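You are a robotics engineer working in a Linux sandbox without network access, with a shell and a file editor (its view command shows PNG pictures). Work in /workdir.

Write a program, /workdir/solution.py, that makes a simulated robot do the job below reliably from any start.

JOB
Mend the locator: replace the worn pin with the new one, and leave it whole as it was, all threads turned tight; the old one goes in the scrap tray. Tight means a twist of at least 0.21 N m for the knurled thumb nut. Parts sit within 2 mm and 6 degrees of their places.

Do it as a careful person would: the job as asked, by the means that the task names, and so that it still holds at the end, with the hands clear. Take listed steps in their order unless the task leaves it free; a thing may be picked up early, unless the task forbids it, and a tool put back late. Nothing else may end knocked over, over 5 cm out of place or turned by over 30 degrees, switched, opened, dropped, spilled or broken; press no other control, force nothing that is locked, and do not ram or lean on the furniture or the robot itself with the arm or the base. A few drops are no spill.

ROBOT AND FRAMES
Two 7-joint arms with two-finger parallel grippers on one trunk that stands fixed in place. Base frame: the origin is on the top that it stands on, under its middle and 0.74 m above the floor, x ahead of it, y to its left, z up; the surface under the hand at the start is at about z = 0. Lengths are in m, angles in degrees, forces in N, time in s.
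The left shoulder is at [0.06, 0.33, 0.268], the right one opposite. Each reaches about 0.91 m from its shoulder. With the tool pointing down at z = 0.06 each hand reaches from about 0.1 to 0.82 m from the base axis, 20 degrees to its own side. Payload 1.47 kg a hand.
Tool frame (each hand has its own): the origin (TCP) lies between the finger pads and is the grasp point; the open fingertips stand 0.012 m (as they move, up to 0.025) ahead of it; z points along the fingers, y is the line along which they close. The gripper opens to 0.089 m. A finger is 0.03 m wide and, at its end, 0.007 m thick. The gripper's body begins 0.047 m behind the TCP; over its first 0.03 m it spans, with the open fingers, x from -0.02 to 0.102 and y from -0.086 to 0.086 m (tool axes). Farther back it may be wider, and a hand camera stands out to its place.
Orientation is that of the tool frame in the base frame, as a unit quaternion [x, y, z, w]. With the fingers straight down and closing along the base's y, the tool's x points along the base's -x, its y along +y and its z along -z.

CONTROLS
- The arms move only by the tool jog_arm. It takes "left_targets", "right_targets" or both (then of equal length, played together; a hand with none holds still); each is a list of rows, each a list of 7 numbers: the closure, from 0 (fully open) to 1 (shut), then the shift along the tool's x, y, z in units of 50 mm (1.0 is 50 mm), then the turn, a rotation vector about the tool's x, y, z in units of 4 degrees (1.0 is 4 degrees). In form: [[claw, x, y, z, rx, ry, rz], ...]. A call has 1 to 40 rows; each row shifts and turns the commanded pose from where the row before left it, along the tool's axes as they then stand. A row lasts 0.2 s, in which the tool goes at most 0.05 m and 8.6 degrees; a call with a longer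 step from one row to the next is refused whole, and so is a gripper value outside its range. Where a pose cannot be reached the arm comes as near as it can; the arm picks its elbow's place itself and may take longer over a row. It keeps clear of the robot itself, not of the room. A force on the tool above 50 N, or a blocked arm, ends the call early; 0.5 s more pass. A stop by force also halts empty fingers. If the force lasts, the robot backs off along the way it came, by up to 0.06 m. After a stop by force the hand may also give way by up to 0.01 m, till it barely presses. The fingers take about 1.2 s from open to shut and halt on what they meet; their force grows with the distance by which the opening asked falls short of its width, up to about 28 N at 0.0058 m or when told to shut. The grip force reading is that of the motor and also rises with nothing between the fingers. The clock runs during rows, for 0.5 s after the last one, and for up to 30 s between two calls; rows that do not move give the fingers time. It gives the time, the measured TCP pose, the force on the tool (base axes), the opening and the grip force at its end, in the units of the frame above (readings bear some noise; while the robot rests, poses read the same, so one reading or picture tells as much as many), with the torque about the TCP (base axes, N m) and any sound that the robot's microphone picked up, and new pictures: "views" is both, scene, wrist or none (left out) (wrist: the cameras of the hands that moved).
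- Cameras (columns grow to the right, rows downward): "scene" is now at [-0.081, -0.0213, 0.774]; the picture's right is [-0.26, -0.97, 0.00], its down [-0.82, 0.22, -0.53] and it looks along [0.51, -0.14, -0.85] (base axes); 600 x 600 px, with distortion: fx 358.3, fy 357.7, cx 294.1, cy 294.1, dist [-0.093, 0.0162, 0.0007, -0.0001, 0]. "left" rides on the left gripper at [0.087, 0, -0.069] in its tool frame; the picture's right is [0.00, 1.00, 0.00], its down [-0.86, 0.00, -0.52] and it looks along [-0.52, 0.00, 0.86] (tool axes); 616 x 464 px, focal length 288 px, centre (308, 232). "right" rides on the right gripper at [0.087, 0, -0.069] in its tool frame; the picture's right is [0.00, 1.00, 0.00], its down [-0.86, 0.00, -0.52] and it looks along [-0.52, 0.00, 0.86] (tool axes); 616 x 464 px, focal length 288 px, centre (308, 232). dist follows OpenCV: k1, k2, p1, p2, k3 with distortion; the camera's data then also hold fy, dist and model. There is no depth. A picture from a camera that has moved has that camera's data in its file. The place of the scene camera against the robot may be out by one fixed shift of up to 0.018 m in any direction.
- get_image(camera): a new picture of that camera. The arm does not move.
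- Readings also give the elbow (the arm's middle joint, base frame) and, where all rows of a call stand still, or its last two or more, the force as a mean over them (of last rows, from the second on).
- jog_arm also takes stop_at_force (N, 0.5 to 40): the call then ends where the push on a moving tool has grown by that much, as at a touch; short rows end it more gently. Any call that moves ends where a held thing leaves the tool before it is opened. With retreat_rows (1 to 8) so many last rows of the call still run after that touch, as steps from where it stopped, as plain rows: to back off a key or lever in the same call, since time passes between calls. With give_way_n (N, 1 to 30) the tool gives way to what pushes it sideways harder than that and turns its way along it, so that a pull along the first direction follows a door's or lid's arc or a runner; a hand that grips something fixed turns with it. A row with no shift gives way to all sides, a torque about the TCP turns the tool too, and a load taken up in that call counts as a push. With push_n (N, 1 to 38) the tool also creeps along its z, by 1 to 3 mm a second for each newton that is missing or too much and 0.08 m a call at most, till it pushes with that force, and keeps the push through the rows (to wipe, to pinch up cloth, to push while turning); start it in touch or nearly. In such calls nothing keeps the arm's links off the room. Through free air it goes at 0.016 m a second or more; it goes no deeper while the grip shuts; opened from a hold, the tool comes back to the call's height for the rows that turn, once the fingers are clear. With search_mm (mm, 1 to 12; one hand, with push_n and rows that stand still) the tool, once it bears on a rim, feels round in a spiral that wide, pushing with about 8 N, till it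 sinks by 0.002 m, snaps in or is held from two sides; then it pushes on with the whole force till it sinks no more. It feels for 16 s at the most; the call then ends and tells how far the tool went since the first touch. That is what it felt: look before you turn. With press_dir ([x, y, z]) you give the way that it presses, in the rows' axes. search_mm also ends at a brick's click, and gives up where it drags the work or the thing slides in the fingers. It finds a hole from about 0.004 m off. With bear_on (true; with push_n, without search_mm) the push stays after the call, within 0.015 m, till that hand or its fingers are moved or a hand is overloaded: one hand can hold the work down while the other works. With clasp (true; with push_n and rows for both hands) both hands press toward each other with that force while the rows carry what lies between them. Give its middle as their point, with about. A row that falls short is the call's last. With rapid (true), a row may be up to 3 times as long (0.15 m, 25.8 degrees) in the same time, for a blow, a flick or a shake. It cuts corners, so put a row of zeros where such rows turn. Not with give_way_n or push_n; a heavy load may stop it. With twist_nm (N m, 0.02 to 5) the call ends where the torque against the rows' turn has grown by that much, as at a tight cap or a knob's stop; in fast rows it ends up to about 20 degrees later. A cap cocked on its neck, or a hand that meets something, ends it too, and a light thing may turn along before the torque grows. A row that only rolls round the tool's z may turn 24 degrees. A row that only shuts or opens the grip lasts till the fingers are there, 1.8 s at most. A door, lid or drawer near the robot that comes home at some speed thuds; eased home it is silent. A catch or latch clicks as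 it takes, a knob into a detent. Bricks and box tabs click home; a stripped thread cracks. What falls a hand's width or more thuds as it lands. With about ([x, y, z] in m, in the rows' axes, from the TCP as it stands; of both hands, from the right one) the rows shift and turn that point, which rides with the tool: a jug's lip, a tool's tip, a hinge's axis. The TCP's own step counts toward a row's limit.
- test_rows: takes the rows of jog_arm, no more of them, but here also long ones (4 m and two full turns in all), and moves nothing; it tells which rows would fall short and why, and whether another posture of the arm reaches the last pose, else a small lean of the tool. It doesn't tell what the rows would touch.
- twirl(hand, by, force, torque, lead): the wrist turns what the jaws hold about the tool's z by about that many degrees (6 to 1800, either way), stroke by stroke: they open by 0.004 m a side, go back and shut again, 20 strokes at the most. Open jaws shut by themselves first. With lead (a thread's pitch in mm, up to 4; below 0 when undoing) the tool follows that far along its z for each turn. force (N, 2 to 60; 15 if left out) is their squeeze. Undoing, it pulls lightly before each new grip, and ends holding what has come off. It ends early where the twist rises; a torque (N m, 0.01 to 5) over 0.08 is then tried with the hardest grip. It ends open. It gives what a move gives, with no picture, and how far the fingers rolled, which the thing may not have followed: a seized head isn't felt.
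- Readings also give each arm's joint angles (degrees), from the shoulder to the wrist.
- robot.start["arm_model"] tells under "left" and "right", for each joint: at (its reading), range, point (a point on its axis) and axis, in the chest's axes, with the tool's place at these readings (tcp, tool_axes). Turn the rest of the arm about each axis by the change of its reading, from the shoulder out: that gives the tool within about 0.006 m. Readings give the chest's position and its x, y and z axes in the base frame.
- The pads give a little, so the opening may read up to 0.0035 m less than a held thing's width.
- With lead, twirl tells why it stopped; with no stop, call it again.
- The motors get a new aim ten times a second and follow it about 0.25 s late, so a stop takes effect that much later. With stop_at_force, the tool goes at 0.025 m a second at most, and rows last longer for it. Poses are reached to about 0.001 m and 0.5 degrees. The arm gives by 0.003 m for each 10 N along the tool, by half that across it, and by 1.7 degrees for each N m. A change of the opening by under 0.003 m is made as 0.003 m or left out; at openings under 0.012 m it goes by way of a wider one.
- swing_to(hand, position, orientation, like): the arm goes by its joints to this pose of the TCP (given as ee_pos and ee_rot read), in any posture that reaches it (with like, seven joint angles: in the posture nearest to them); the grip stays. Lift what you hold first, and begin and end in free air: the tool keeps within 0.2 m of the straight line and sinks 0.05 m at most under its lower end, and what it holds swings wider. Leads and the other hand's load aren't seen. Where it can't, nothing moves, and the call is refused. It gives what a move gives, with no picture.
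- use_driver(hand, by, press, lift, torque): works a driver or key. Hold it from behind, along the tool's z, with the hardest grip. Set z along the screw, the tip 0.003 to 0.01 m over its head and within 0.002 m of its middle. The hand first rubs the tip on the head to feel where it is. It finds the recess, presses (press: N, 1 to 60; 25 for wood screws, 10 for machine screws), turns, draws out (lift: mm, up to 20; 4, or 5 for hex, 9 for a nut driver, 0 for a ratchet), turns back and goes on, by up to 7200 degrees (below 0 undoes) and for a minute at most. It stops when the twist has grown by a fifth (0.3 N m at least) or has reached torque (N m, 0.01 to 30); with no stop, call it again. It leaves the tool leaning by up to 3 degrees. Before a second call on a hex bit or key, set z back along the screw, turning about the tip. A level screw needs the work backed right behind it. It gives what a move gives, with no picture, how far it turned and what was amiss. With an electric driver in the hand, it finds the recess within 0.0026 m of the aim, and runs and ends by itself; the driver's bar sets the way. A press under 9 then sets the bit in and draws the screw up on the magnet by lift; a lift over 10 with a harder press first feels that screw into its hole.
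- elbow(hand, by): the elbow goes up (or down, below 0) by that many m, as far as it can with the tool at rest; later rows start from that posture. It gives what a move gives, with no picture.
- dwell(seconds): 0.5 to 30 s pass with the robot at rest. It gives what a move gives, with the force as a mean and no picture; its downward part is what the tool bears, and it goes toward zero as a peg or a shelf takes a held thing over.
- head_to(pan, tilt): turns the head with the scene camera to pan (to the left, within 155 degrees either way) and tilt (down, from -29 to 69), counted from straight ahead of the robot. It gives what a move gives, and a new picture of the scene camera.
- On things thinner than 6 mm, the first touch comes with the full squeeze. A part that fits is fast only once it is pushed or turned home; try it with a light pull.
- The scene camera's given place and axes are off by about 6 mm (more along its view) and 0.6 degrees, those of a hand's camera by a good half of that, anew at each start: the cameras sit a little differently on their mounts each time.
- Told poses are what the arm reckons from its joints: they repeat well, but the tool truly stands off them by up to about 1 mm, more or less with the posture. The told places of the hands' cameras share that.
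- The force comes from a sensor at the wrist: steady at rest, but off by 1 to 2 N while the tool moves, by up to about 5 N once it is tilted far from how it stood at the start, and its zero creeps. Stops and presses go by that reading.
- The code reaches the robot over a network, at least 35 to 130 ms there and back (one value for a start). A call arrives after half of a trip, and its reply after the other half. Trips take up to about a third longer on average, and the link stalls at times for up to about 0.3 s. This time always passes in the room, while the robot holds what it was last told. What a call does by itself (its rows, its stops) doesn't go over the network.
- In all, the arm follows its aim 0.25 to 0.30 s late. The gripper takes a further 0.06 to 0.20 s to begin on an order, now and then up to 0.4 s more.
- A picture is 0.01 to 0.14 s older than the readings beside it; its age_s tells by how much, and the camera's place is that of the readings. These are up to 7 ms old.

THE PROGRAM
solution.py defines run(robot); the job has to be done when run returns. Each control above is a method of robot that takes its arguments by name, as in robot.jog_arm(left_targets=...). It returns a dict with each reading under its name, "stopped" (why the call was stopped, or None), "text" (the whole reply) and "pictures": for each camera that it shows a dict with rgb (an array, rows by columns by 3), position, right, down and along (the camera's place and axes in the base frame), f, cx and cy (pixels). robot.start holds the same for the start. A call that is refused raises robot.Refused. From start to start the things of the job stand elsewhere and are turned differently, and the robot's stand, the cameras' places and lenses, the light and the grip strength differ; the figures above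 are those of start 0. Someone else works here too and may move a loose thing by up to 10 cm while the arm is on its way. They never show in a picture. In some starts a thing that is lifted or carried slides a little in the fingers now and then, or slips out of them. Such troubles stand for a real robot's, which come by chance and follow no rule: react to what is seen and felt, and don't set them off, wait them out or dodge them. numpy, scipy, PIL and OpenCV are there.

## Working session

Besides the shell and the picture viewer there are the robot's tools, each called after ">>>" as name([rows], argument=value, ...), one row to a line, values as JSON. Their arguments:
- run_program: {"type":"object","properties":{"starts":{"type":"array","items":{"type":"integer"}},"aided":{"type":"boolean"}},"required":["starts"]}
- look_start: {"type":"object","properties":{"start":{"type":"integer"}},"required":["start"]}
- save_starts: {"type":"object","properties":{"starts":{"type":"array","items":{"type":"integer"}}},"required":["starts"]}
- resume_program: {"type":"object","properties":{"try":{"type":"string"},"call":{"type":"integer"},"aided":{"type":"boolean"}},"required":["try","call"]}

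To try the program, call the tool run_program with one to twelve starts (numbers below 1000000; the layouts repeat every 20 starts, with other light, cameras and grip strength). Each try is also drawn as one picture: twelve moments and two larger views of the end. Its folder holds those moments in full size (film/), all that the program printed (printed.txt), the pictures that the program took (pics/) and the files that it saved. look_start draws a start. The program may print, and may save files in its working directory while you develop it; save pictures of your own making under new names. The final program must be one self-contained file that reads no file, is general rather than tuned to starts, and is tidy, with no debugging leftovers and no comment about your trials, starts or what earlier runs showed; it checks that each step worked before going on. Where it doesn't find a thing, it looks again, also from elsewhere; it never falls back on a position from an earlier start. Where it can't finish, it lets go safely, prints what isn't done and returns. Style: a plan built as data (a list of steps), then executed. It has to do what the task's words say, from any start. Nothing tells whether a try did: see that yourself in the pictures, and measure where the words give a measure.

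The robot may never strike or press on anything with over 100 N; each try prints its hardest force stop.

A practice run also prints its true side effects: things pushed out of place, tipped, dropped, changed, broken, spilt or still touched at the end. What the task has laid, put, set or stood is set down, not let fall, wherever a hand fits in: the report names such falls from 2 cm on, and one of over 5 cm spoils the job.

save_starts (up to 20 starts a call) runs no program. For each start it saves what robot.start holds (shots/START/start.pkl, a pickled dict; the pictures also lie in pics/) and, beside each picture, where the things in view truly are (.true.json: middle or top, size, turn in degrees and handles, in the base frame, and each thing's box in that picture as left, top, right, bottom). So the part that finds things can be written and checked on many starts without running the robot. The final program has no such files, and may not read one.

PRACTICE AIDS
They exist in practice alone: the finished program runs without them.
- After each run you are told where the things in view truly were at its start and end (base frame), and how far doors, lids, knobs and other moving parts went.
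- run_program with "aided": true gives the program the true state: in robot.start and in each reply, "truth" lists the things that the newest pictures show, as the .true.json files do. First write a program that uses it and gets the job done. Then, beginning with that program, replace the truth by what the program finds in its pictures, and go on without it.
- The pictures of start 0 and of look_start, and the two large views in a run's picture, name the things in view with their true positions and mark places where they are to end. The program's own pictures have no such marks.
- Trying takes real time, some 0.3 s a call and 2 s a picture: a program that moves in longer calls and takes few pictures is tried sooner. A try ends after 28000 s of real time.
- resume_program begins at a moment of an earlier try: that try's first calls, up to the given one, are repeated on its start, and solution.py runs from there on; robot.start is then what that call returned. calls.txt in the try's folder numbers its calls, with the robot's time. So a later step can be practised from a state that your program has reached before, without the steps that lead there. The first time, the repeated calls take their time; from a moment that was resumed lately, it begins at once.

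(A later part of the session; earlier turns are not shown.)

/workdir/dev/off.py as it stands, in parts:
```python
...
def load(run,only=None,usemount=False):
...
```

>>> run_program(starts=[7040,7041,7042,7043,7044,7045,7046,7047,7048,7049,7050,7051], aided=false)

```text
start 7040: the program ran to its end; ended at 790 s after 491 calls; force stops 0; side effects: none; picture: runs/055_start7040/film.png
truly, at the start (base frame, m): new pin middle [0.34, 0.15, 0.053], turned -90.0 degrees; blue keeper plate middle [0.285, -0.05, 0.11], turned -90.0 degrees; black rest block middle [0.285, -0.05, 0.127], turned -90.0 degrees; knurled thumb nut middle [0.285, -0.008, 0.141], turned -90.0 degrees; knurled thumb nut middle [0.285, -0.092, 0.141], turned -90.0 degrees; worn pin middle [0.285, -0.05, 0.124], turned -90.0 degrees; loc scrap top [0.408, -0.337, 0.004], turned -126.0 degrees; leaflet middle [0.543, 0.077, 0.133], turned -91.0 degrees; scrap tray middle [0.408, -0.337, 0.018], turned -126.0 degrees
truly, at the end (base frame, m): new pin middle [0.285, -0.05, 0.124], turned -90.0 degrees; blue keeper plate middle [0.285, -0.05, 0.11], turned -90.0 degrees; black rest block middle [0.285, -0.049, 0.127], turned -90.0 degrees; knurled thumb nut middle [0.285, -0.008, 0.141], turned -10.0 degrees; knurled thumb nut middle [0.285, -0.092, 0.141], turned -15.0 degrees; worn pin middle [0.402, -0.334, 0.013], turned -18.0 degrees; loc scrap top [0.408, -0.337, 0.004], turned -126.0 degrees; scrap tray middle [0.408, -0.337, 0.018], turned -126.0 degrees
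The locator is mended: second nut at 0.45 N m, first nut at 0.34 N m

start 7041: the program ran to its end; ended at 866 s after 551 calls; force stops 0; side effects: none; picture: runs/055_start7041/film.png
truly, at the start (base frame, m): new pin middle [0.39, 0.25, 0.053], turned -90.0 degrees; blue keeper plate middle [0.335, 0.05, 0.11], turned -90.0 degrees; black rest block middle [0.335, 0.05, 0.127], turned -90.0 degrees; knurled thumb nut middle [0.335, 0.092, 0.141], turned -90.0 degrees; knurled thumb nut middle [0.335, 0.008, 0.141], turned -90.0 degrees; worn pin middle [0.335, 0.05, 0.124], turned -90.0 degrees; loc scrap top [0.434, -0.244, 0.004], turned -74.0 degrees; leaflet middle [0.582, 0.127, 0.133], turned -91.0 degrees; scrap tray middle [0.434, -0.244, 0.018], turned -74.0 degrees
truly, at the end (base frame, m): new pin middle [0.335, 0.05, 0.124], turned -90.0 degrees; blue keeper plate middle [0.335, 0.05, 0.11], turned -90.0 degrees; black rest block middle [0.335, 0.049, 0.127], turned -90.0 degrees; knurled thumb nut middle [0.335, 0.092, 0.141], turned 15.0 degrees; scrap tray middle [0.434, -0.244, 0.018], turned -74.0 degrees
take off the keeper plate: the right hand lost what it held
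fit the keeper plate: the right hand lost what it held
The locator is mended: second nut at 0.37 N m, first nut at 0.33 N m

start 7042: the program ran to its end; ended at 816 s after 515 calls; force stops 0; side effects: none; picture: runs/055_start7042/film.png
truly, at the start (base frame, m): new pin middle [0.34, 0.35, 0.053], turned -90.0 degrees; blue keeper plate middle [0.285, 0.15, 0.11], turned -90.0 degrees; black rest block middle [0.285, 0.15, 0.127], turned -90.0 degrees; knurled thumb nut middle [0.285, 0.192, 0.141], turned -90.0 degrees; knurled thumb nut middle [0.285, 0.108, 0.141], turned -90.0 degrees; worn pin middle [0.285, 0.15, 0.124], turned -90.0 degrees; loc scrap top [0.266, -0.116, 0.004], turned -120.0 degrees; leaflet middle [0.608, 0.158, 0.133], turned -95.0 degrees; scrap tray middle [0.266, -0.116, 0.018], turned -120.0 degrees
truly, at the end (base frame, m): new pin middle [0.285, 0.15, 0.124], turned -90.0 degrees; blue keeper plate middle [0.285, 0.15, 0.11], turned -91.0 degrees; black rest block middle [0.285, 0.149, 0.127], turned -90.0 degrees; knurled thumb nut middle [0.285, 0.192, 0.141], turned -49.0 degrees; knurled thumb nut middle [0.285, 0.108, 0.141], turned -160.0 degrees; worn pin middle [0.268, -0.112, 0.013], turned -168.0 degrees; loc scrap top [0.266, -0.116, 0.004], turned -120.0 degrees
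take off the rest block: the right hand lost what it held
The locator is mended: second nut at 0.40 N m, first nut at 0.35 N m

start 7043: the program ran to its end; ended at 766 s after 484 calls; force stops 0; side effects: none; picture: runs/055_start7043/film.png
truly, at the start (base frame, m): new pin middle [0.29, 0.35, 0.053], turned -90.0 degrees; blue keeper plate middle [0.235, 0.15, 0.11], turned -90.0 degrees; black rest block middle [0.235, 0.15, 0.127], turned -90.0 degrees; knurled thumb nut middle [0.235, 0.192, 0.141], turned -90.0 degrees; knurled thumb nut middle [0.235, 0.108, 0.141], turned -90.0 degrees; worn pin middle [0.235, 0.15, 0.124], turned -90.0 degrees; loc scrap top [0.284, -0.124, 0.004], turned -112.0 degrees; leaflet middle [0.538, 0.198, 0.133], turned -103.0 degrees; scrap tray middle [0.284, -0.124, 0.018], turned -112.0 degrees
truly, at the end (base frame, m): new pin middle [0.235, 0.15, 0.124], turned -90.0 degrees; blue keeper plate middle [0.235, 0.151, 0.11], turned -90.0 degrees; black rest block middle [0.235, 0.15, 0.127], turned -90.0 degrees; knurled thumb nut middle [0.235, 0.192, 0.141], turned -13.0 degrees; knurled thumb nut middle [0.235, 0.108, 0.141], turned -22.0 degrees; worn pin middle [0.286, -0.125, 0.013], turned 55.0 degrees; loc scrap top [0.284, -0.124, 0.004], turned -112.0 degrees
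The locator is mended: second nut at 0.35 N m, first nut at 0.47 N m

start 7044: the program ran to its end; ended at 805 s after 504 calls; force stops 0; side effects: none; picture: runs/055_start7044/film.png
truly, at the start (base frame, m): new pin middle [0.34, 0.2, 0.053], turned -90.0 degrees; blue keeper plate middle [0.285, 0.0, 0.11], turned -90.0 degrees; black rest block middle [0.285, 0.0, 0.127], turned -90.0 degrees; knurled thumb nut middle [0.285, 0.042, 0.141], turned -90.0 degrees; knurled thumb nut middle [0.285, -0.042, 0.141], turned -90.0 degrees; worn pin middle [0.285, 0.0, 0.124], turned -90.0 degrees; loc scrap top [0.444, -0.267, 0.004], turned -112.0 degrees; leaflet middle [0.499, 0.129, 0.133], turned -80.0 degrees; scrap tray middle [0.444, -0.267, 0.018], turned -112.0 degrees
truly, at the end (base frame, m): new pin middle [0.285, 0.0, 0.124], turned -90.0 degrees; blue keeper plate middle [0.285, 0.0, 0.11], turned -90.0 degrees; black rest block middle [0.285, 0.0, 0.127], turned -90.0 degrees; knurled thumb nut middle [0.285, 0.042, 0.141], turned -165.0 degrees; knurled thumb nut middle [0.285, -0.042, 0.141], turned -21.0 degrees; worn pin middle [0.437, -0.267, 0.014], turned -14.0 degrees; loc scrap top [0.444, -0.267, 0.004], turned -112.0 degrees; scrap tray middle [0.444, -0.267, 0.018], turned -112.0 degrees
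The locator is mended: second nut at 0.40 N m, first nut at 0.34 N m

start 7045: the program ran to its end; ended at 762 s after 481 calls; force stops 0; side effects: none; picture: runs/055_start7045/film.png
truly, at the start (base frame, m): new pin middle [0.39, 0.3, 0.053], turned -90.0 degrees; blue keeper plate middle [0.335, 0.1, 0.11], turned -90.0 degrees; black rest block middle [0.335, 0.1, 0.127], turned -90.0 degrees; knurled thumb nut middle [0.335, 0.142, 0.141], turned -90.0 degrees; knurled thumb nut middle [0.335, 0.058, 0.141], turned -90.0 degrees; worn pin middle [0.335, 0.1, 0.124], turned -90.0 degrees; loc scrap top [0.527, -0.144, 0.004], turned -113.0 degrees; leaflet middle [0.548, 0.211, 0.133], turned -95.0 degrees; scrap tray middle [0.527, -0.144, 0.018], turned -113.0 degrees
truly, at the end (base frame, m): new pin middle [0.335, 0.1, 0.124], turned -90.0 degrees; blue keeper plate middle [0.335, 0.1, 0.11], turned -90.0 degrees; black rest block middle [0.335, 0.1, 0.127], turned -90.0 degrees; knurled thumb nut middle [0.335, 0.142, 0.141], turned 27.0 degrees; knurled thumb nut middle [0.335, 0.058, 0.141], turned -44.0 degrees
The locator is mended: second nut at 0.33 N m, first nut at 0.41 N m

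start 7046: the program ran to its end; ended at 819 s after 538 calls; force stops 0; side effects: none; picture: runs/055_start7046/film.png
truly, at the start (base frame, m): new pin middle [0.29, 0.35, 0.053], turned -90.0 degrees; blue keeper plate middle [0.235, 0.15, 0.11], turned -90.0 degrees; black rest block middle [0.235, 0.15, 0.127], turned -90.0 degrees; knurled thumb nut middle [0.235, 0.192, 0.141], turned -90.0 degrees; knurled thumb nut middle [0.235, 0.108, 0.141], turned -90.0 degrees; worn pin middle [0.235, 0.15, 0.124], turned -90.0 degrees; loc scrap top [0.253, -0.157, 0.004], turned -116.0 degrees; leaflet middle [0.512, 0.19, 0.133], turned -87.0 degrees; scrap tray middle [0.253, -0.157, 0.018], turned -116.0 degrees
truly, at the end (base frame, m): new pin middle [0.235, 0.15, 0.124], turned -90.0 degrees; blue keeper plate middle [0.235, 0.15, 0.11], turned -90.0 degrees; black rest block middle [0.236, 0.15, 0.127], turned -90.0 degrees; knurled thumb nut middle [0.235, 0.192, 0.141], turned -43.0 degrees; knurled thumb nut middle [0.235, 0.108, 0.141], turned -67.0 degrees; worn pin middle [0.252, -0.155, 0.013], turned -161.0 degrees; loc scrap top [0.253, -0.157, 0.004], turned -116.0 degrees
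The locator is mended: second nut at 0.44 N m, first nut at 0.44 N m

start 7047: the program ran to its end; ended at 759 s after 497 calls; force stops 0; side effects: none; picture: runs/055_start7047/film.png
truly, at the start (base frame, m): new pin middle [0.34, 0.15, 0.053], turned -90.0 degrees; blue keeper plate middle [0.285, -0.05, 0.11], turned -90.0 degrees; black rest block middle [0.285, -0.05, 0.127], turned -90.0 degrees; knurled thumb nut middle [0.285, -0.008, 0.141], turned -90.0 degrees; knurled thumb nut middle [0.285, -0.092, 0.141], turned -90.0 degrees; worn pin middle [0.285, -0.05, 0.124], turned -90.0 degrees; loc scrap top [0.293, -0.265, 0.004], turned -99.0 degrees; scrap tray middle [0.293, -0.265, 0.018], turned -99.0 degrees; leaflet middle [0.623, 0.033, 0.133], turned -88.0 degrees
truly, at the end (base frame, m): new pin middle [0.285, -0.05, 0.124], turned -90.0 degrees; blue keeper plate middle [0.285, -0.05, 0.11], turned -90.0 degrees; black rest block middle [0.285, -0.05, 0.127], turned -90.0 degrees; knurled thumb nut middle [0.285, -0.008, 0.141], turned 46.0 degrees; knurled thumb nut middle [0.285, -0.092, 0.141], turned -23.0 degrees; worn pin middle [0.301, -0.265, 0.013], turned 158.0 degrees; loc scrap top [0.293, -0.265, 0.004], turned -99.0 degrees; scrap tray middle [0.293, -0.265, 0.018], turned -99.0 degrees
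The locator is mended: second nut at 0.34 N m, first nut at 0.36 N m

start 7048: the program ran to its end; ended at 837 s after 535 calls; force stops 0; side effects: none; picture: runs/055_start7048/film.png
truly, at the start (base frame, m): new pin middle [0.29, 0.15, 0.053], turned -90.0 degrees; blue keeper plate middle [0.235, -0.05, 0.11], turned -90.0 degrees; black rest block middle [0.235, -0.05, 0.127], turned -90.0 degrees; knurled thumb nut middle [0.235, -0.008, 0.141], turned -90.0 degrees; knurled thumb nut middle [0.235, -0.092, 0.141], turned -90.0 degrees; worn pin middle [0.235, -0.05, 0.124], turned -90.0 degrees; loc scrap top [0.325, -0.33, 0.004], turned -76.0 degrees; leaflet middle [0.547, -0.151, 0.133], turned -98.0 degrees; scrap tray middle [0.325, -0.33, 0.018], turned -76.0 degrees
truly, at the end (base frame, m): new pin middle [0.235, -0.05, 0.124], turned -90.0 degrees; blue keeper plate middle [0.235, -0.05, 0.11], turned -90.0 degrees; black rest block middle [0.235, -0.05, 0.127], turned -89.0 degrees; knurled thumb nut middle [0.235, -0.008, 0.141], turned -130.0 degrees; knurled thumb nut middle [0.235, -0.092, 0.141], turned -36.0 degrees; worn pin middle [0.32, -0.331, 0.013], turned 33.0 degrees; loc scrap top [0.325, -0.33, 0.004], turned -76.0 degrees; scrap tray middle [0.325, -0.33, 0.018], turned -76.0 degrees
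fit the rest block: the fingers met something on their way to the rest block
The locator is mended: second nut at 0.34 N m, first nut at 0.40 N m

start 7049: the program ran to its end; ended at 802 s after 493 calls; force stops 0; side effects: none; picture: runs/055_start7049/film.png
truly, at the start (base frame, m): new pin middle [0.39, 0.3, 0.053], turned -90.0 degrees; blue keeper plate middle [0.335, 0.1, 0.11], turned -90.0 degrees; black rest block middle [0.335, 0.1, 0.127], turned -90.0 degrees; knurled thumb nut middle [0.335, 0.142, 0.141], turned -90.0 degrees; knurled thumb nut middle [0.335, 0.058, 0.141], turned -90.0 degrees; worn pin middle [0.335, 0.1, 0.124], turned -90.0 degrees; loc scrap top [0.322, -0.096, 0.004], turned -116.0 degrees; scrap tray middle [0.322, -0.096, 0.018], turned -116.0 degrees; leaflet middle [0.574, 0.178, 0.133], turned -85.0 degrees
truly, at the end (base frame, m): new pin middle [0.335, 0.1, 0.124], turned -91.0 degrees; blue keeper plate middle [0.335, 0.1, 0.11], turned -90.0 degrees; black rest block middle [0.335, 0.099, 0.127], turned -90.0 degrees; knurled thumb nut middle [0.335, 0.142, 0.141], turned 16.0 degrees; knurled thumb nut middle [0.335, 0.058, 0.141], turned -16.0 degrees; worn pin middle [0.32, -0.097, 0.013], turned 53.0 degrees; loc scrap top [0.322, -0.096, 0.004], turned -116.0 degrees
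The locator is mended: second nut at 0.37 N m, first nut at 0.34 N m

start 7050: the program ran to its end; ended at 781 s after 488 calls; force stops 0; side effects: none; picture: runs/055_start7050/film.png
truly, at the start (base frame, m): new pin middle [0.39, 0.25, 0.053], turned -90.0 degrees; blue keeper plate middle [0.335, 0.05, 0.11], turned -90.0 degrees; black rest block middle [0.335, 0.05, 0.127], turned -90.0 degrees; knurled thumb nut middle [0.335, 0.092, 0.141], turned -90.0 degrees; knurled thumb nut middle [0.335, 0.008, 0.141], turned -90.0 degrees; worn pin middle [0.335, 0.05, 0.124], turned -90.0 degrees; loc scrap top [0.344, -0.192, 0.004], turned -56.0 degrees; leaflet middle [0.607, -0.02, 0.133], turned -92.0 degrees; scrap tray middle [0.344, -0.192, 0.018], turned -56.0 degrees
truly, at the end (base frame, m): new pin middle [0.335, 0.05, 0.124], turned -71.0 degrees; blue keeper plate middle [0.335, 0.05, 0.11], turned -90.0 degrees; black rest block middle [0.335, 0.049, 0.127], turned -91.0 degrees; knurled thumb nut middle [0.335, 0.092, 0.141], turned -33.0 degrees; knurled thumb nut middle [0.335, 0.008, 0.141], turned 23.0 degrees; worn pin middle [0.337, -0.194, 0.013], turned 22.0 degrees; loc scrap top [0.344, -0.192, 0.004], turned -56.0 degrees
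The locator is mended: second nut at 0.36 N m, first nut at 0.33 N m

start 7051: the program ran to its end; ended at 778 s after 473 calls; force stops 0; side effects: none; picture: runs/055_start7051/film.png
truly, at the start (base frame, m): new pin middle [0.34, 0.35, 0.053], turned -90.0 degrees; blue keeper plate middle [0.285, 0.15, 0.11], turned -90.0 degrees; black rest block middle [0.285, 0.15, 0.127], turned -90.0 degrees; knurled thumb nut middle [0.285, 0.192, 0.141], turned -90.0 degrees; knurled thumb nut middle [0.285, 0.108, 0.141], turned -90.0 degrees; worn pin middle [0.285, 0.15, 0.124], turned -90.0 degrees; loc scrap top [0.428, -0.113, 0.004], turned -75.0 degrees; scrap tray middle [0.428, -0.113, 0.018], turned -75.0 degrees; leaflet middle [0.569, 0.238, 0.133], turned -88.0 degrees
truly, at the end (base frame, m): new pin middle [0.285, 0.15, 0.124], turned -90.0 degrees; blue keeper plate middle [0.285, 0.151, 0.11], turned -90.0 degrees; black rest block middle [0.285, 0.15, 0.127], turned -90.0 degrees; knurled thumb nut middle [0.285, 0.192, 0.141], turned -24.0 degrees; knurled thumb nut middle [0.285, 0.108, 0.141], turned 6.0 degrees; worn pin middle [0.432, -0.11, 0.013], turned -147.0 degrees; loc scrap top [0.428, -0.113, 0.004], turned -75.0 degrees
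The locator is mended: second nut at 0.39 N m, first nut at 0.34 N m
```

```bash
cd /workdir && cat > /tmp/endm.py <<'E'
import sys,glob,os
from PIL import Image, ImageDraw
runs=sys.argv[2:]
rows=[]
for r in runs:
    ps=sorted(glob.glob(f'runs/{r}/pics/*_right.png')+glob.glob(f'runs/{r}/pics/*_left.png'))
    rows.append((r,ps[-2:]))
o=Image.new('RGB',(616*2,464*len(rows)))
for j,(r,ps) in enumerate(rows):
    for i,p in enumerate(ps):
        m=Image.open(p).convert('RGB'); ImageDraw.Draw(m).text((5,5),r+' '+os.path.basename(p),fill='yellow'); o.paste(m,(616*i,464*j))
o.save(sys.argv[1])
E
python3 /tmp/endm.py /tmp/e1.png 055_start7041 055_start7045; ls runs/055_start7048/pics | grep png | tr '\n' ' '; echo; ls runs/055_start7050/pics | grep png | tr '\n' ' '; echo; grep -v "jog_arm$\|get_image$\|test_rows$" runs/055_start7048/calls.txt | head; grep -v "jog_arm$\|get_image$\|test_rows$" runs/055_start7050/calls.txt | head
```

```text
000_left.png 000_right.png 000_scene.png 005_right.png 007_right.png 010_right.png 012_right.png 016_left.png 019_left.png 022_left.png 024_left.png 027_left.png 029_left.png 032_left.png 034_left.png 037_left.png 039_left.png 044_right.png 046_right.png 049_right.png 051_right.png 054_right.png 056_right.png 136_right.png 139_right.png 143_right.png 225_right.png 229_right.png 233_right.png 245_right.png 248_right.png 252_right.png 262_right.png 265_right.png 269_right.png 281_right.png 284_right.png 285_right.png 290_right.png 295_right.png 302_right.png 304_right.png 307_right.png 314_right.png 319_right.png 326_right.png 329_right.png 338_right.png 342_right.png 346_right.png 349_right.png 352_right.png 355_right.png 359_right.png 362_right.png 367_left.png 376_right.png 385_right.png 389_right.png 393_right.png 397_right.png 403_right.png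 406_right.png 411_right.png 416_right.png 420_right.png 426_right.png 428_right.png 430_right.png 497_right.png 501_right.png 509_right.png 511_right.png 513_right.png 573_right.png 584_right.png 586_right.png 
000_left.png 000_right.png 000_scene.png 004_right.png 006_right.png 009_right.png 011_right.png 015_left.png 018_left.png 021_left.png 023_left.png 026_left.png 028_left.png 031_left.png 033_left.png 036_left.png 038_left.png 042_right.png 045_right.png 047_right.png 050_right.png 052_right.png 055_right.png 135_right.png 138_right.png 143_right.png 216_right.png 219_right.png 224_right.png 233_right.png 237_right.png 241_right.png 252_right.png 255_right.png 259_right.png 269_right.png 272_right.png 273_right.png 279_right.png 284_left.png 290_left.png 292_left.png 296_left.png 306_left.png 312_right.png 320_right.png 323_right.png 331_right.png 336_right.png 344_right.png 347_right.png 352_right.png 357_right.png 361_right.png 367_right.png 369_right.png 371_right.png 435_right.png 439_right.png 444_right.png 446_right.png 448_right.png 516_right.png 534_right.png 536_right.png 
```

View /tmp/e1.png

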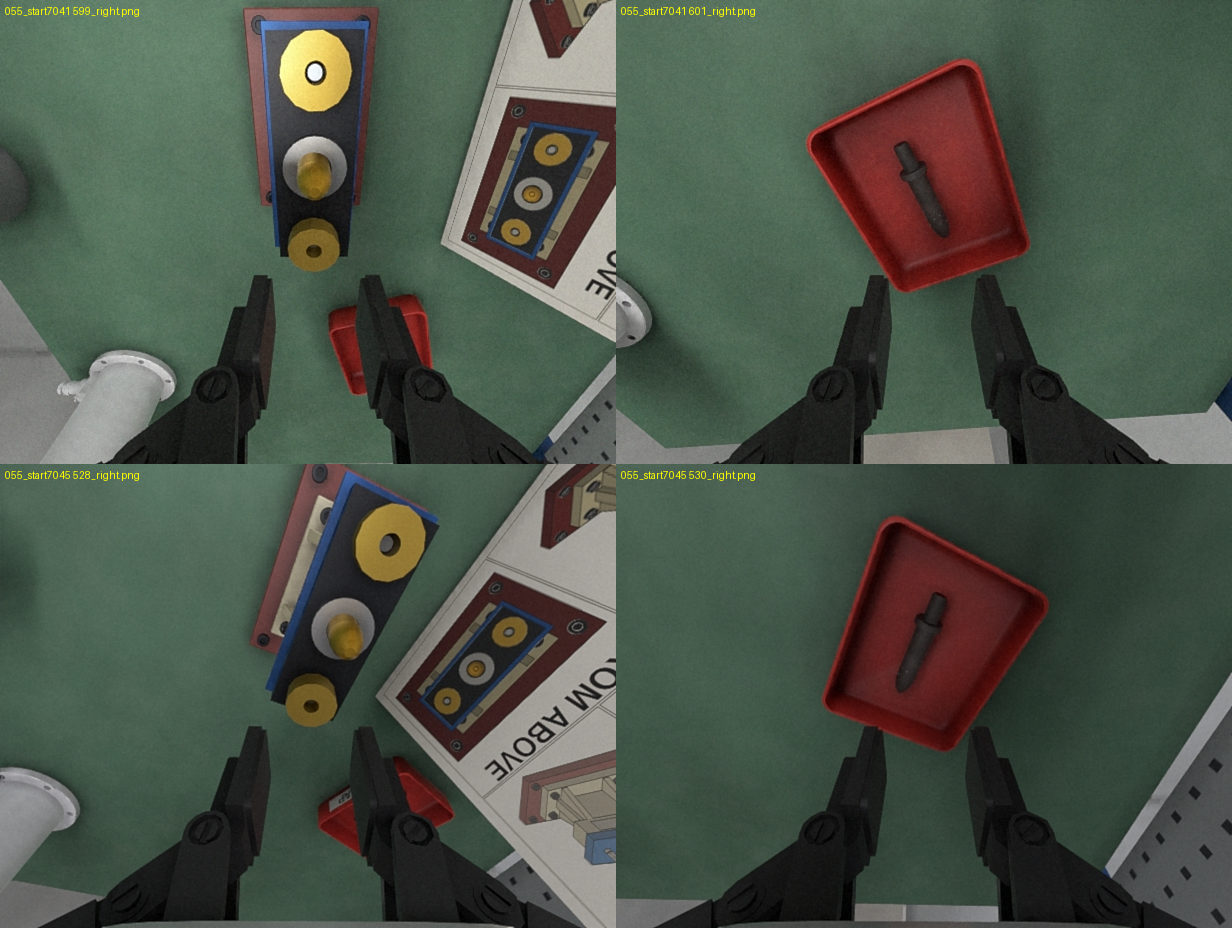

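```bash
cd /workdir && cat > /tmp/mm.py <<'E'
import sys,json
import numpy as np
from PIL import Image, ImageDraw
out,r=sys.argv[1:3]; names=sys.argv[3:]
W,H=462,348; c=3
o=Image.new('RGB',(W*c,H*((len(names)+c-1)//c)))
for k,n in enumerate(names):
    m=Image.open(f'runs/{r}/pics/{n}.png').convert('RGB').resize((W,H)); ImageDraw.Draw(m).text((5,5),n,fill='yellow'); o.paste(m,(W*(k%c),H*(k//c)))
    try:
        j=json.load(open(f'runs/{r}/pics/{n}.json')); print(n,np.round(j['position'],3),'right heading',round(np.degrees(np.arctan2(j['right'][1],j['right'][0])),1),'along',np.round(j['along'],2))
    except Exception as e: print(n,e)
o.save(out)
E
python3 /tmp/mm.py /tmp/a.png 055_start7048 248_right 252_right 329_right 338_right 342_right 346_right 349_right 352_right 355_right 359_right 362_right 367_left; python3 /tmp/mm.py /tmp/b.png 055_start7050 284_left 290_left 292_left 296_left 306_left 312_right 323_right 331_right 347_right
```

```text
248_right [0.382 0.138 0.114] right heading -0.0 along [-0.   -0.5  -0.86]
252_right [0.382 0.139 0.127] right heading 0.0 along [ 0.   -0.5  -0.86]
329_right [0.236 0.036 0.278] right heading -0.1 along [-0.   -0.51 -0.86]
338_right [0.235 0.035 0.217] right heading -0.1 along [ 0.   -0.5  -0.87]
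342_right [0.236 0.034 0.224] right heading -0.5 along [-0.   -0.5  -0.87]
346_right [0.384 0.14  0.124] right heading -0.3 along [-0.   -0.52 -0.86]
349_right [0.302 0.084 0.34 ] right heading 70.0 along [ 0.49 -0.18 -0.86]
352_right [0.464 0.083 0.34 ] right heading -70.2 along [-0.48 -0.18 -0.86]
355_right [0.391 0.227 0.207] right heading -22.2 along [-0.19 -0.48 -0.86]
359_right [0.418 0.083 0.207] right heading -137.3 along [-0.35  0.38 -0.85]
362_right [0.272 0.142 0.207] right heading 92.8 along [ 0.52  0.03 -0.85]
367_left [0.358 0.033 0.136] right heading -179.6 along [-0.01  0.52 -0.86]
284_left [0.392 0.167 0.21 ] right heading -179.9 along [-0.    0.52 -0.85]
290_left [0.391 0.163 0.147] right heading 179.9 along [ 0.    0.52 -0.85]
292_left [0.391 0.163 0.186] right heading 179.9 along [ 0.    0.52 -0.86]
296_left [ 0.336 -0.037  0.286] right heading 179.9 along [ 0.    0.52 -0.86]
306_left [ 0.337 -0.038  0.28 ] right heading 179.8 along [-0.    0.52 -0.86]
312_right [0.245 0.288 0.114] right heading 0.3 along [ 0.01 -0.52 -0.85]
323_right [0.336 0.134 0.276] right heading -0.1 along [-0.   -0.51 -0.86]
331_right [0.334 0.136 0.223] right heading 0.2 along [ 0.   -0.52 -0.86]
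347_right [0.334 0.136 0.277] right heading 0.3 along [ 0.   -0.52 -0.86]
```

View /tmp/a.png

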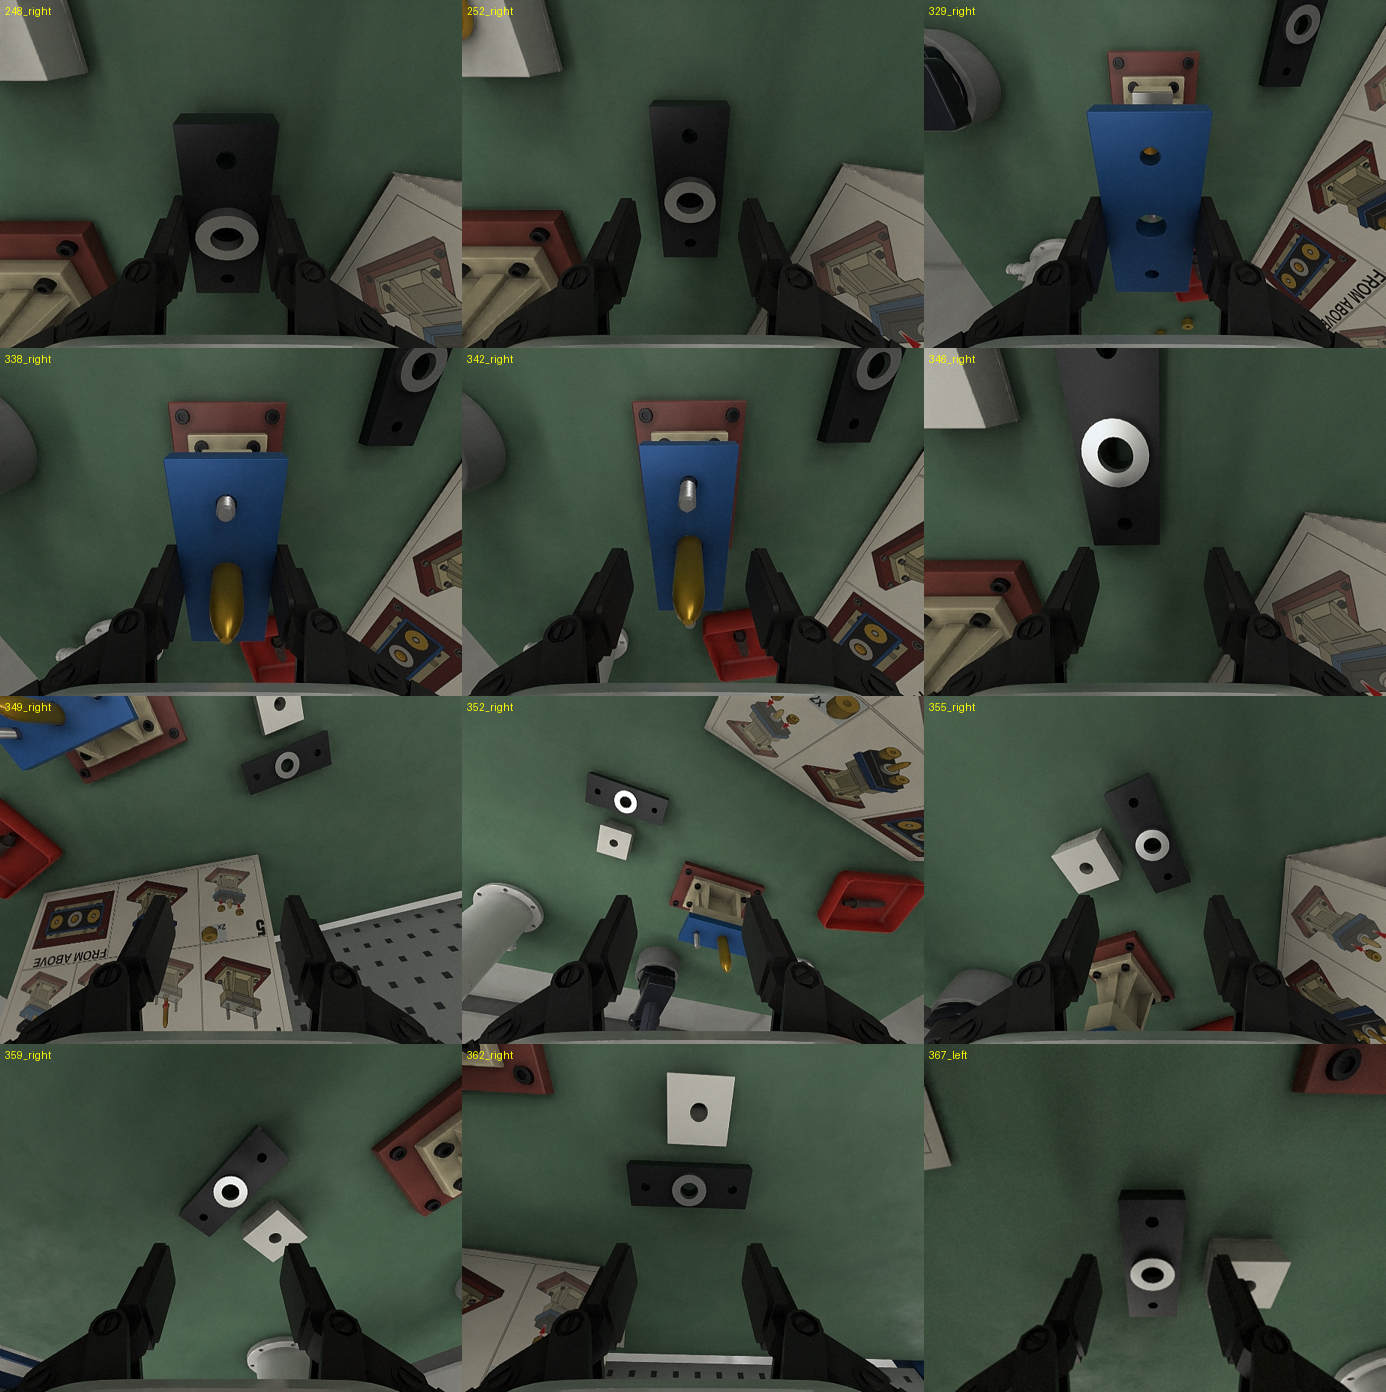

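View /tmp/b.png

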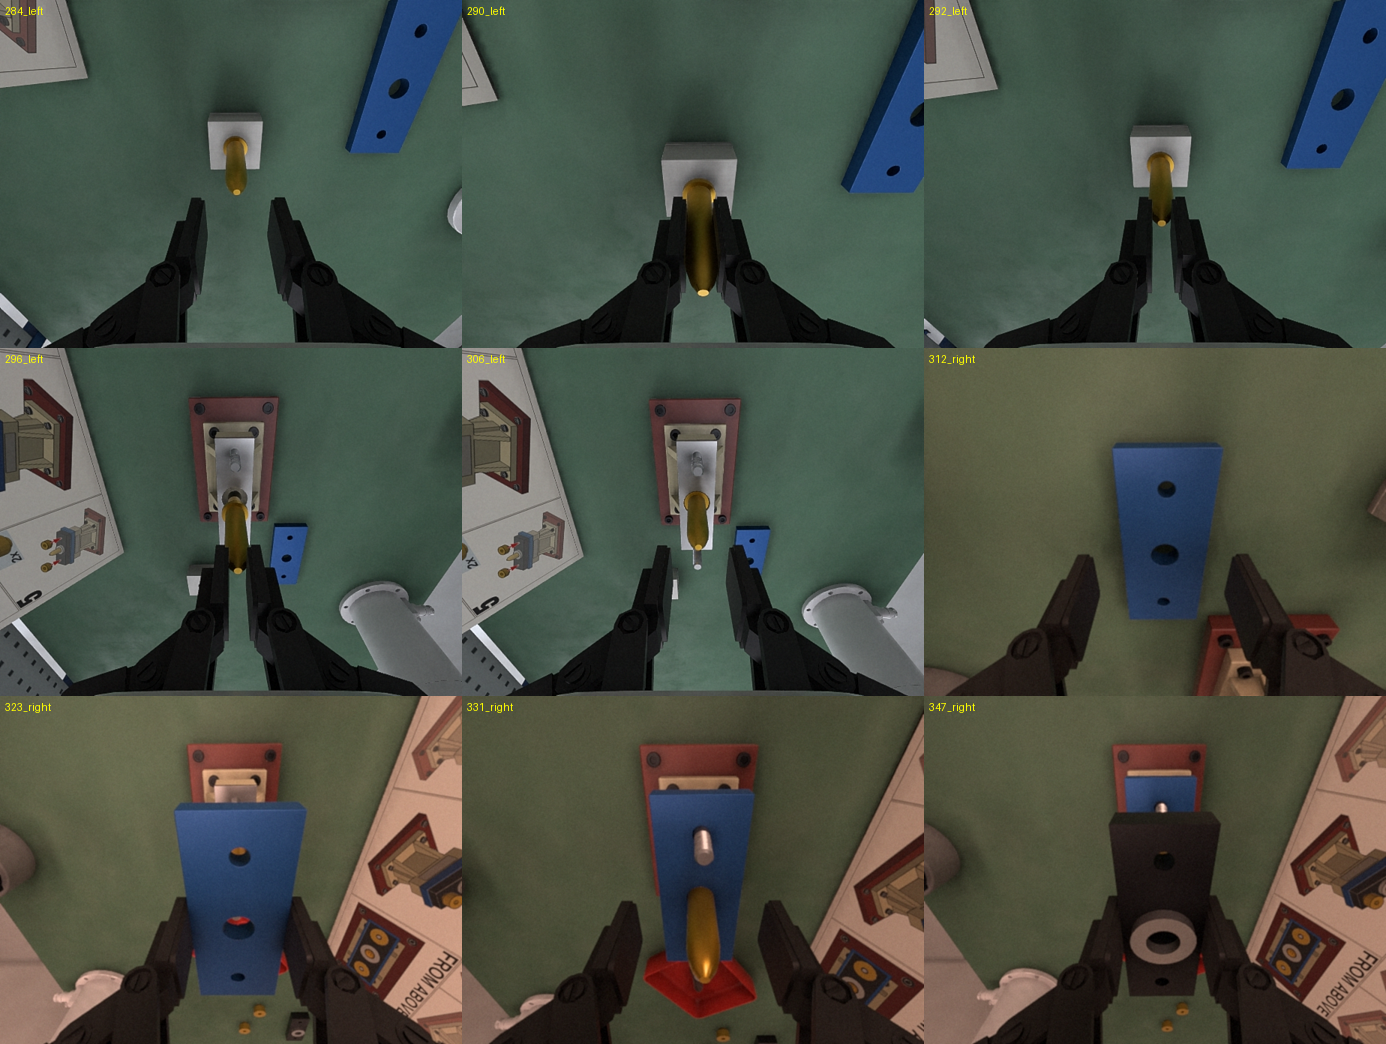

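>>> run_program(starts=[7052,7053,7054,7055,7056,7057,7058,7059], aided=false)

```text
start 7052: the program ran to its end; ended at 836 s after 535 calls; force stops 0; side effects: none; picture: runs/056_start7052/film.png
truly, at the start (base frame, m): new pin middle [0.29, 0.2, 0.053], turned -90.0 degrees; blue keeper plate middle [0.235, 0.0, 0.11], turned -90.0 degrees; black rest block middle [0.235, 0.0, 0.127], turned -90.0 degrees; knurled thumb nut middle [0.235, 0.042, 0.141], turned -90.0 degrees; knurled thumb nut middle [0.235, -0.042, 0.141], turned -90.0 degrees; worn pin middle [0.235, 0.0, 0.124], turned -90.0 degrees; loc scrap top [0.316, -0.292, 0.004], turned -65.0 degrees; leaflet middle [0.538, -0.029, 0.133], turned -96.0 degrees; scrap tray middle [0.316, -0.292, 0.018], turned -65.0 degrees
truly, at the end (base frame, m): new pin middle [0.235, 0.0, 0.124], turned -90.0 degrees; blue keeper plate middle [0.236, 0.001, 0.11], turned -90.0 degrees; black rest block middle [0.235, 0.0, 0.127], turned -90.0 degrees; knurled thumb nut middle [0.235, 0.042, 0.141], turned -143.0 degrees; knurled thumb nut middle [0.235, -0.042, 0.141], turned -5.0 degrees; worn pin middle [0.315, -0.294, 0.013], turned 44.0 degrees; loc scrap top [0.316, -0.292, 0.004], turned -65.0 degrees; scrap tray middle [0.316, -0.292, 0.018], turned -65.0 degrees
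take off the second nut: the right hand lost what it held
take off the rest block: the right hand lost what it held
The locator is mended: second nut at 0.38 N m, first nut at 0.37 N m

start 7053: the program ran to its end; ended at 773 s after 493 calls; force stops 0; side effects: none; picture: runs/056_start7053/film.png
truly, at the start (base frame, m): new pin middle [0.39, 0.25, 0.053], turned -90.0 degrees; blue keeper plate middle [0.335, 0.05, 0.11], turned -90.0 degrees; black rest block middle [0.335, 0.05, 0.127], turned -90.0 degrees; knurled thumb nut middle [0.335, 0.092, 0.141], turned -90.0 degrees; knurled thumb nut middle [0.335, 0.008, 0.141], turned -90.0 degrees; worn pin middle [0.335, 0.05, 0.124], turned -90.0 degrees; loc scrap top [0.435, -0.191, 0.004], turned -110.0 degrees; leaflet middle [0.594, 0.149, 0.133], turned -81.0 degrees; scrap tray middle [0.435, -0.191, 0.018], turned -110.0 degrees
truly, at the end (base frame, m): new pin middle [0.335, 0.05, 0.124], turned -90.0 degrees; blue keeper plate middle [0.335, 0.05, 0.11], turned -90.0 degrees; black rest block middle [0.335, 0.05, 0.127], turned -90.0 degrees; knurled thumb nut middle [0.335, 0.092, 0.141], turned 15.0 degrees; knurled thumb nut middle [0.335, 0.008, 0.141], turned 0.0 degrees; worn pin middle [0.435, -0.188, 0.013], turned 0.0 degrees; loc scrap top [0.435, -0.191, 0.004], turned -110.0 degrees
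The locator is mended: second nut at 0.33 N m, first nut at 0.39 N m

start 7054: the program ran to its end; ended at 784 s after 484 calls; force stops 0; side effects: none; picture: runs/056_start7054/film.png
truly, at the start (base frame, m): new pin middle [0.34, 0.2, 0.053], turned -90.0 degrees; blue keeper plate middle [0.285, 0.0, 0.11], turned -90.0 degrees; black rest block middle [0.285, 0.0, 0.127], turned -90.0 degrees; knurled thumb nut middle [0.285, 0.042, 0.141], turned -90.0 degrees; knurled thumb nut middle [0.285, -0.042, 0.141], turned -90.0 degrees; worn pin middle [0.285, 0.0, 0.124], turned -90.0 degrees; loc scrap top [0.269, -0.2, 0.004], turned -59.0 degrees; scrap tray middle [0.269, -0.2, 0.018], turned -59.0 degrees; leaflet middle [0.583, 0.071, 0.133], turned -92.0 degrees
truly, at the end (base frame, m): new pin middle [0.285, 0.0, 0.124], turned -90.0 degrees; blue keeper plate middle [0.285, 0.001, 0.11], turned -90.0 degrees; black rest block middle [0.285, 0.001, 0.127], turned -90.0 degrees; knurled thumb nut middle [0.285, 0.042, 0.141], turned -55.0 degrees; knurled thumb nut middle [0.285, -0.042, 0.141], turned -22.0 degrees; worn pin middle [0.265, -0.2, 0.013], turned 52.0 degrees; loc scrap top [0.269, -0.2, 0.004], turned -59.0 degrees; scrap tray middle [0.269, -0.2, 0.018], turned -59.0 degrees
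The locator is mended: second nut at 0.33 N m, first nut at 0.37 N m

start 7055: the program ran to its end; ended at 770 s after 489 calls; force stops 0; side effects: none; picture: runs/056_start7055/film.png
truly, at the start (base frame, m): new pin middle [0.34, 0.2, 0.053], turned -90.0 degrees; blue keeper plate middle [0.285, 0.0, 0.11], turned -90.0 degrees; black rest block middle [0.285, 0.0, 0.127], turned -90.0 degrees; knurled thumb nut middle [0.285, 0.042, 0.141], turned -90.0 degrees; knurled thumb nut middle [0.285, -0.042, 0.141], turned -90.0 degrees; worn pin middle [0.285, 0.0, 0.124], turned -90.0 degrees; loc scrap top [0.28, -0.243, 0.004], turned -91.0 degrees; leaflet middle [0.507, 0.129, 0.133], turned -92.0 degrees; scrap tray middle [0.28, -0.243, 0.018], turned -91.0 degrees
truly, at the end (base frame, m): new pin middle [0.285, 0.0, 0.124], turned -89.0 degrees; blue keeper plate middle [0.285, 0.0, 0.11], turned -90.0 degrees; black rest block middle [0.285, 0.0, 0.127], turned -90.0 degrees; knurled thumb nut middle [0.285, 0.042, 0.141], turned 17.0 degrees; knurled thumb nut middle [0.285, -0.042, 0.141], turned 45.0 degrees; worn pin middle [0.277, -0.245, 0.013], turned 48.0 degrees; loc scrap top [0.28, -0.243, 0.004], turned -91.0 degrees; scrap tray middle [0.28, -0.243, 0.018], turned -91.0 degrees
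The locator is mended: second nut at 0.36 N m, first nut at 0.40 N m

start 7056: the program ran to its end; ended at 801 s after 497 calls; force stops 0; side effects: none; picture: runs/056_start7056/film.png
truly, at the start (base frame, m): new pin middle [0.39, 0.25, 0.053], turned -90.0 degrees; blue keeper plate middle [0.335, 0.05, 0.11], turned -90.0 degrees; black rest block middle [0.335, 0.05, 0.127], turned -90.0 degrees; knurled thumb nut middle [0.335, 0.092, 0.141], turned -90.0 degrees; knurled thumb nut middle [0.335, 0.008, 0.141], turned -90.0 degrees; worn pin middle [0.335, 0.05, 0.124], turned -90.0 degrees; loc scrap top [0.317, -0.174, 0.004], turned -58.0 degrees; scrap tray middle [0.317, -0.174, 0.018], turned -58.0 degrees; leaflet middle [0.625, 0.019, 0.133], turned -89.0 degrees
truly, at the end (base frame, m): new pin middle [0.335, 0.05, 0.124], turned -90.0 degrees; blue keeper plate middle [0.335, 0.05, 0.11], turned -90.0 degrees; black rest block middle [0.335, 0.05, 0.127], turned -90.0 degrees; knurled thumb nut middle [0.335, 0.092, 0.141], turned -94.0 degrees; knurled thumb nut middle [0.335, 0.008, 0.141], turned -25.0 degrees; worn pin middle [0.316, -0.176, 0.014], turned -165.0 degrees; loc scrap top [0.317, -0.174, 0.004], turned -58.0 degrees
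The locator is mended: second nut at 0.35 N m, first nut at 0.43 N m

start 7057: the program ran to its end; ended at 752 s after 482 calls; force stops 0; side effects: none; picture: runs/056_start7057/film.png
truly, at the start (base frame, m): new pin middle [0.34, 0.2, 0.053], turned -90.0 degrees; blue keeper plate middle [0.285, 0.0, 0.11], turned -90.0 degrees; black rest block middle [0.285, 0.0, 0.127], turned -90.0 degrees; knurled thumb nut middle [0.285, 0.042, 0.141], turned -90.0 degrees; knurled thumb nut middle [0.285, -0.042, 0.141], turned -90.0 degrees; worn pin middle [0.285, 0.0, 0.124], turned -90.0 degrees; loc scrap top [0.342, -0.21, 0.004], turned -90.0 degrees; scrap tray middle [0.342, -0.21, 0.018], turned -90.0 degrees; leaflet middle [0.578, -0.036, 0.133], turned -100.0 degrees
truly, at the end (base frame, m): new pin middle [0.285, 0.0, 0.124], turned -95.0 degrees; blue keeper plate middle [0.285, 0.0, 0.11], turned -90.0 degrees; black rest block middle [0.285, 0.0, 0.127], turned -90.0 degrees; knurled thumb nut middle [0.285, 0.042, 0.141], turned 108.0 degrees; knurled thumb nut middle [0.285, -0.042, 0.141], turned 43.0 degrees; worn pin middle [0.337, -0.21, 0.013], turned 21.0 degrees; loc scrap top [0.342, -0.21, 0.004], turned -90.0 degrees; scrap tray middle [0.342, -0.21, 0.018], turned -90.0 degrees
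The locator is mended: second nut at 0.33 N m, first nut at 0.35 N m

start 7058: the program ran to its end; ended at 825 s after 515 calls; force stops 0; side effects: none; picture: runs/056_start7058/film.png
truly, at the start (base frame, m): new pin middle [0.39, 0.25, 0.053], turned -90.0 degrees; blue keeper plate middle [0.335, 0.05, 0.11], turned -90.0 degrees; black rest block middle [0.335, 0.05, 0.127], turned -90.0 degrees; knurled thumb nut middle [0.335, 0.092, 0.141], turned -90.0 degrees; knurled thumb nut middle [0.335, 0.008, 0.141], turned -90.0 degrees; worn pin middle [0.335, 0.05, 0.124], turned -90.0 degrees; loc scrap top [0.298, -0.168, 0.004], turned -105.0 degrees; scrap tray middle [0.298, -0.168, 0.018], turned -105.0 degrees; leaflet middle [0.652, 0.165, 0.133], turned -89.0 degrees
truly, at the end (base frame, m): new pin middle [0.335, 0.05, 0.124], turned -89.0 degrees; blue keeper plate middle [0.335, 0.05, 0.11], turned -90.0 degrees; black rest block middle [0.336, 0.05, 0.127], turned -90.0 degrees; knurled thumb nut middle [0.335, 0.092, 0.141], turned -29.0 degrees; knurled thumb nut middle [0.335, 0.008, 0.141], turned -52.0 degrees; worn pin middle [0.295, -0.17, 0.013], turned 28.0 degrees; loc scrap top [0.298, -0.168, 0.004], turned -105.0 degrees
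The locator is mended: second nut at 0.35 N m, first nut at 0.42 N m

start 7059: the program ran to its end; ended at 756 s after 478 calls; force stops 0; side effects: none; picture: runs/056_start7059/film.png
truly, at the start (base frame, m): new pin middle [0.34, 0.35, 0.053], turned -90.0 degrees; blue keeper plate middle [0.285, 0.15, 0.11], turned -90.0 degrees; black rest block middle [0.285, 0.15, 0.127], turned -90.0 degrees; knurled thumb nut middle [0.285, 0.192, 0.141], turned -90.0 degrees; knurled thumb nut middle [0.285, 0.108, 0.141], turned -90.0 degrees; worn pin middle [0.285, 0.15, 0.124], turned -90.0 degrees; loc scrap top [0.257, -0.088, 0.004], turned -118.0 degrees; leaflet middle [0.56, 0.095, 0.133], turned -91.0 degrees; scrap tray middle [0.257, -0.088, 0.018], turned -118.0 degrees
truly, at the end (base frame, m): new pin middle [0.285, 0.15, 0.124], turned -90.0 degrees; blue keeper plate middle [0.285, 0.151, 0.11], turned -90.0 degrees; black rest block middle [0.285, 0.15, 0.127], turned -90.0 degrees; knurled thumb nut middle [0.285, 0.192, 0.141], turned -30.0 degrees; knurled thumb nut middle [0.285, 0.108, 0.141], turned -38.0 degrees; worn pin middle [0.26, -0.09, 0.013], turned 50.0 degrees; loc scrap top [0.257, -0.088, 0.004], turned -118.0 degrees
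The locator is mended: second nut at 0.33 N m, first nut at 0.34 N m
```

```bash
cd /workdir && md5sum solution.py dev/final_c.py.txt runs/056_start7059/solution.py && grep -nE "open\(|truth|\.save|imwrite|pickle" solution.py; cat runs/05[56]_*/printed.txt | grep -o "0\.[0-9][0-9] N m" | sort | sed -n '1p;$p'; grep -H -v "is mended" runs/05[56]_*/printed.txt
```

```text
3af4aa9f9f4ff0c9a3274150d3ee4344  solution.py
3af4aa9f9f4ff0c9a3274150d3ee4344  dev/final_c.py.txt
3af4aa9f9f4ff0c9a3274150d3ee4344  runs/056_start7059/solution.py
0.33 N m
0.47 N m
runs/055_start7041/printed.txt:take off the keeper plate: the right hand lost what it held
runs/055_start7041/printed.txt:fit the keeper plate: the right hand lost what it held
runs/055_start7042/printed.txt:take off the rest block: the right hand lost what it held
runs/055_start7048/printed.txt:fit the rest block: the fingers met something on their way to the rest block
runs/056_start7052/printed.txt:take off the second nut: the right hand lost what it held
runs/056_start7052/printed.txt:take off the rest block: the right hand lost what it held
```

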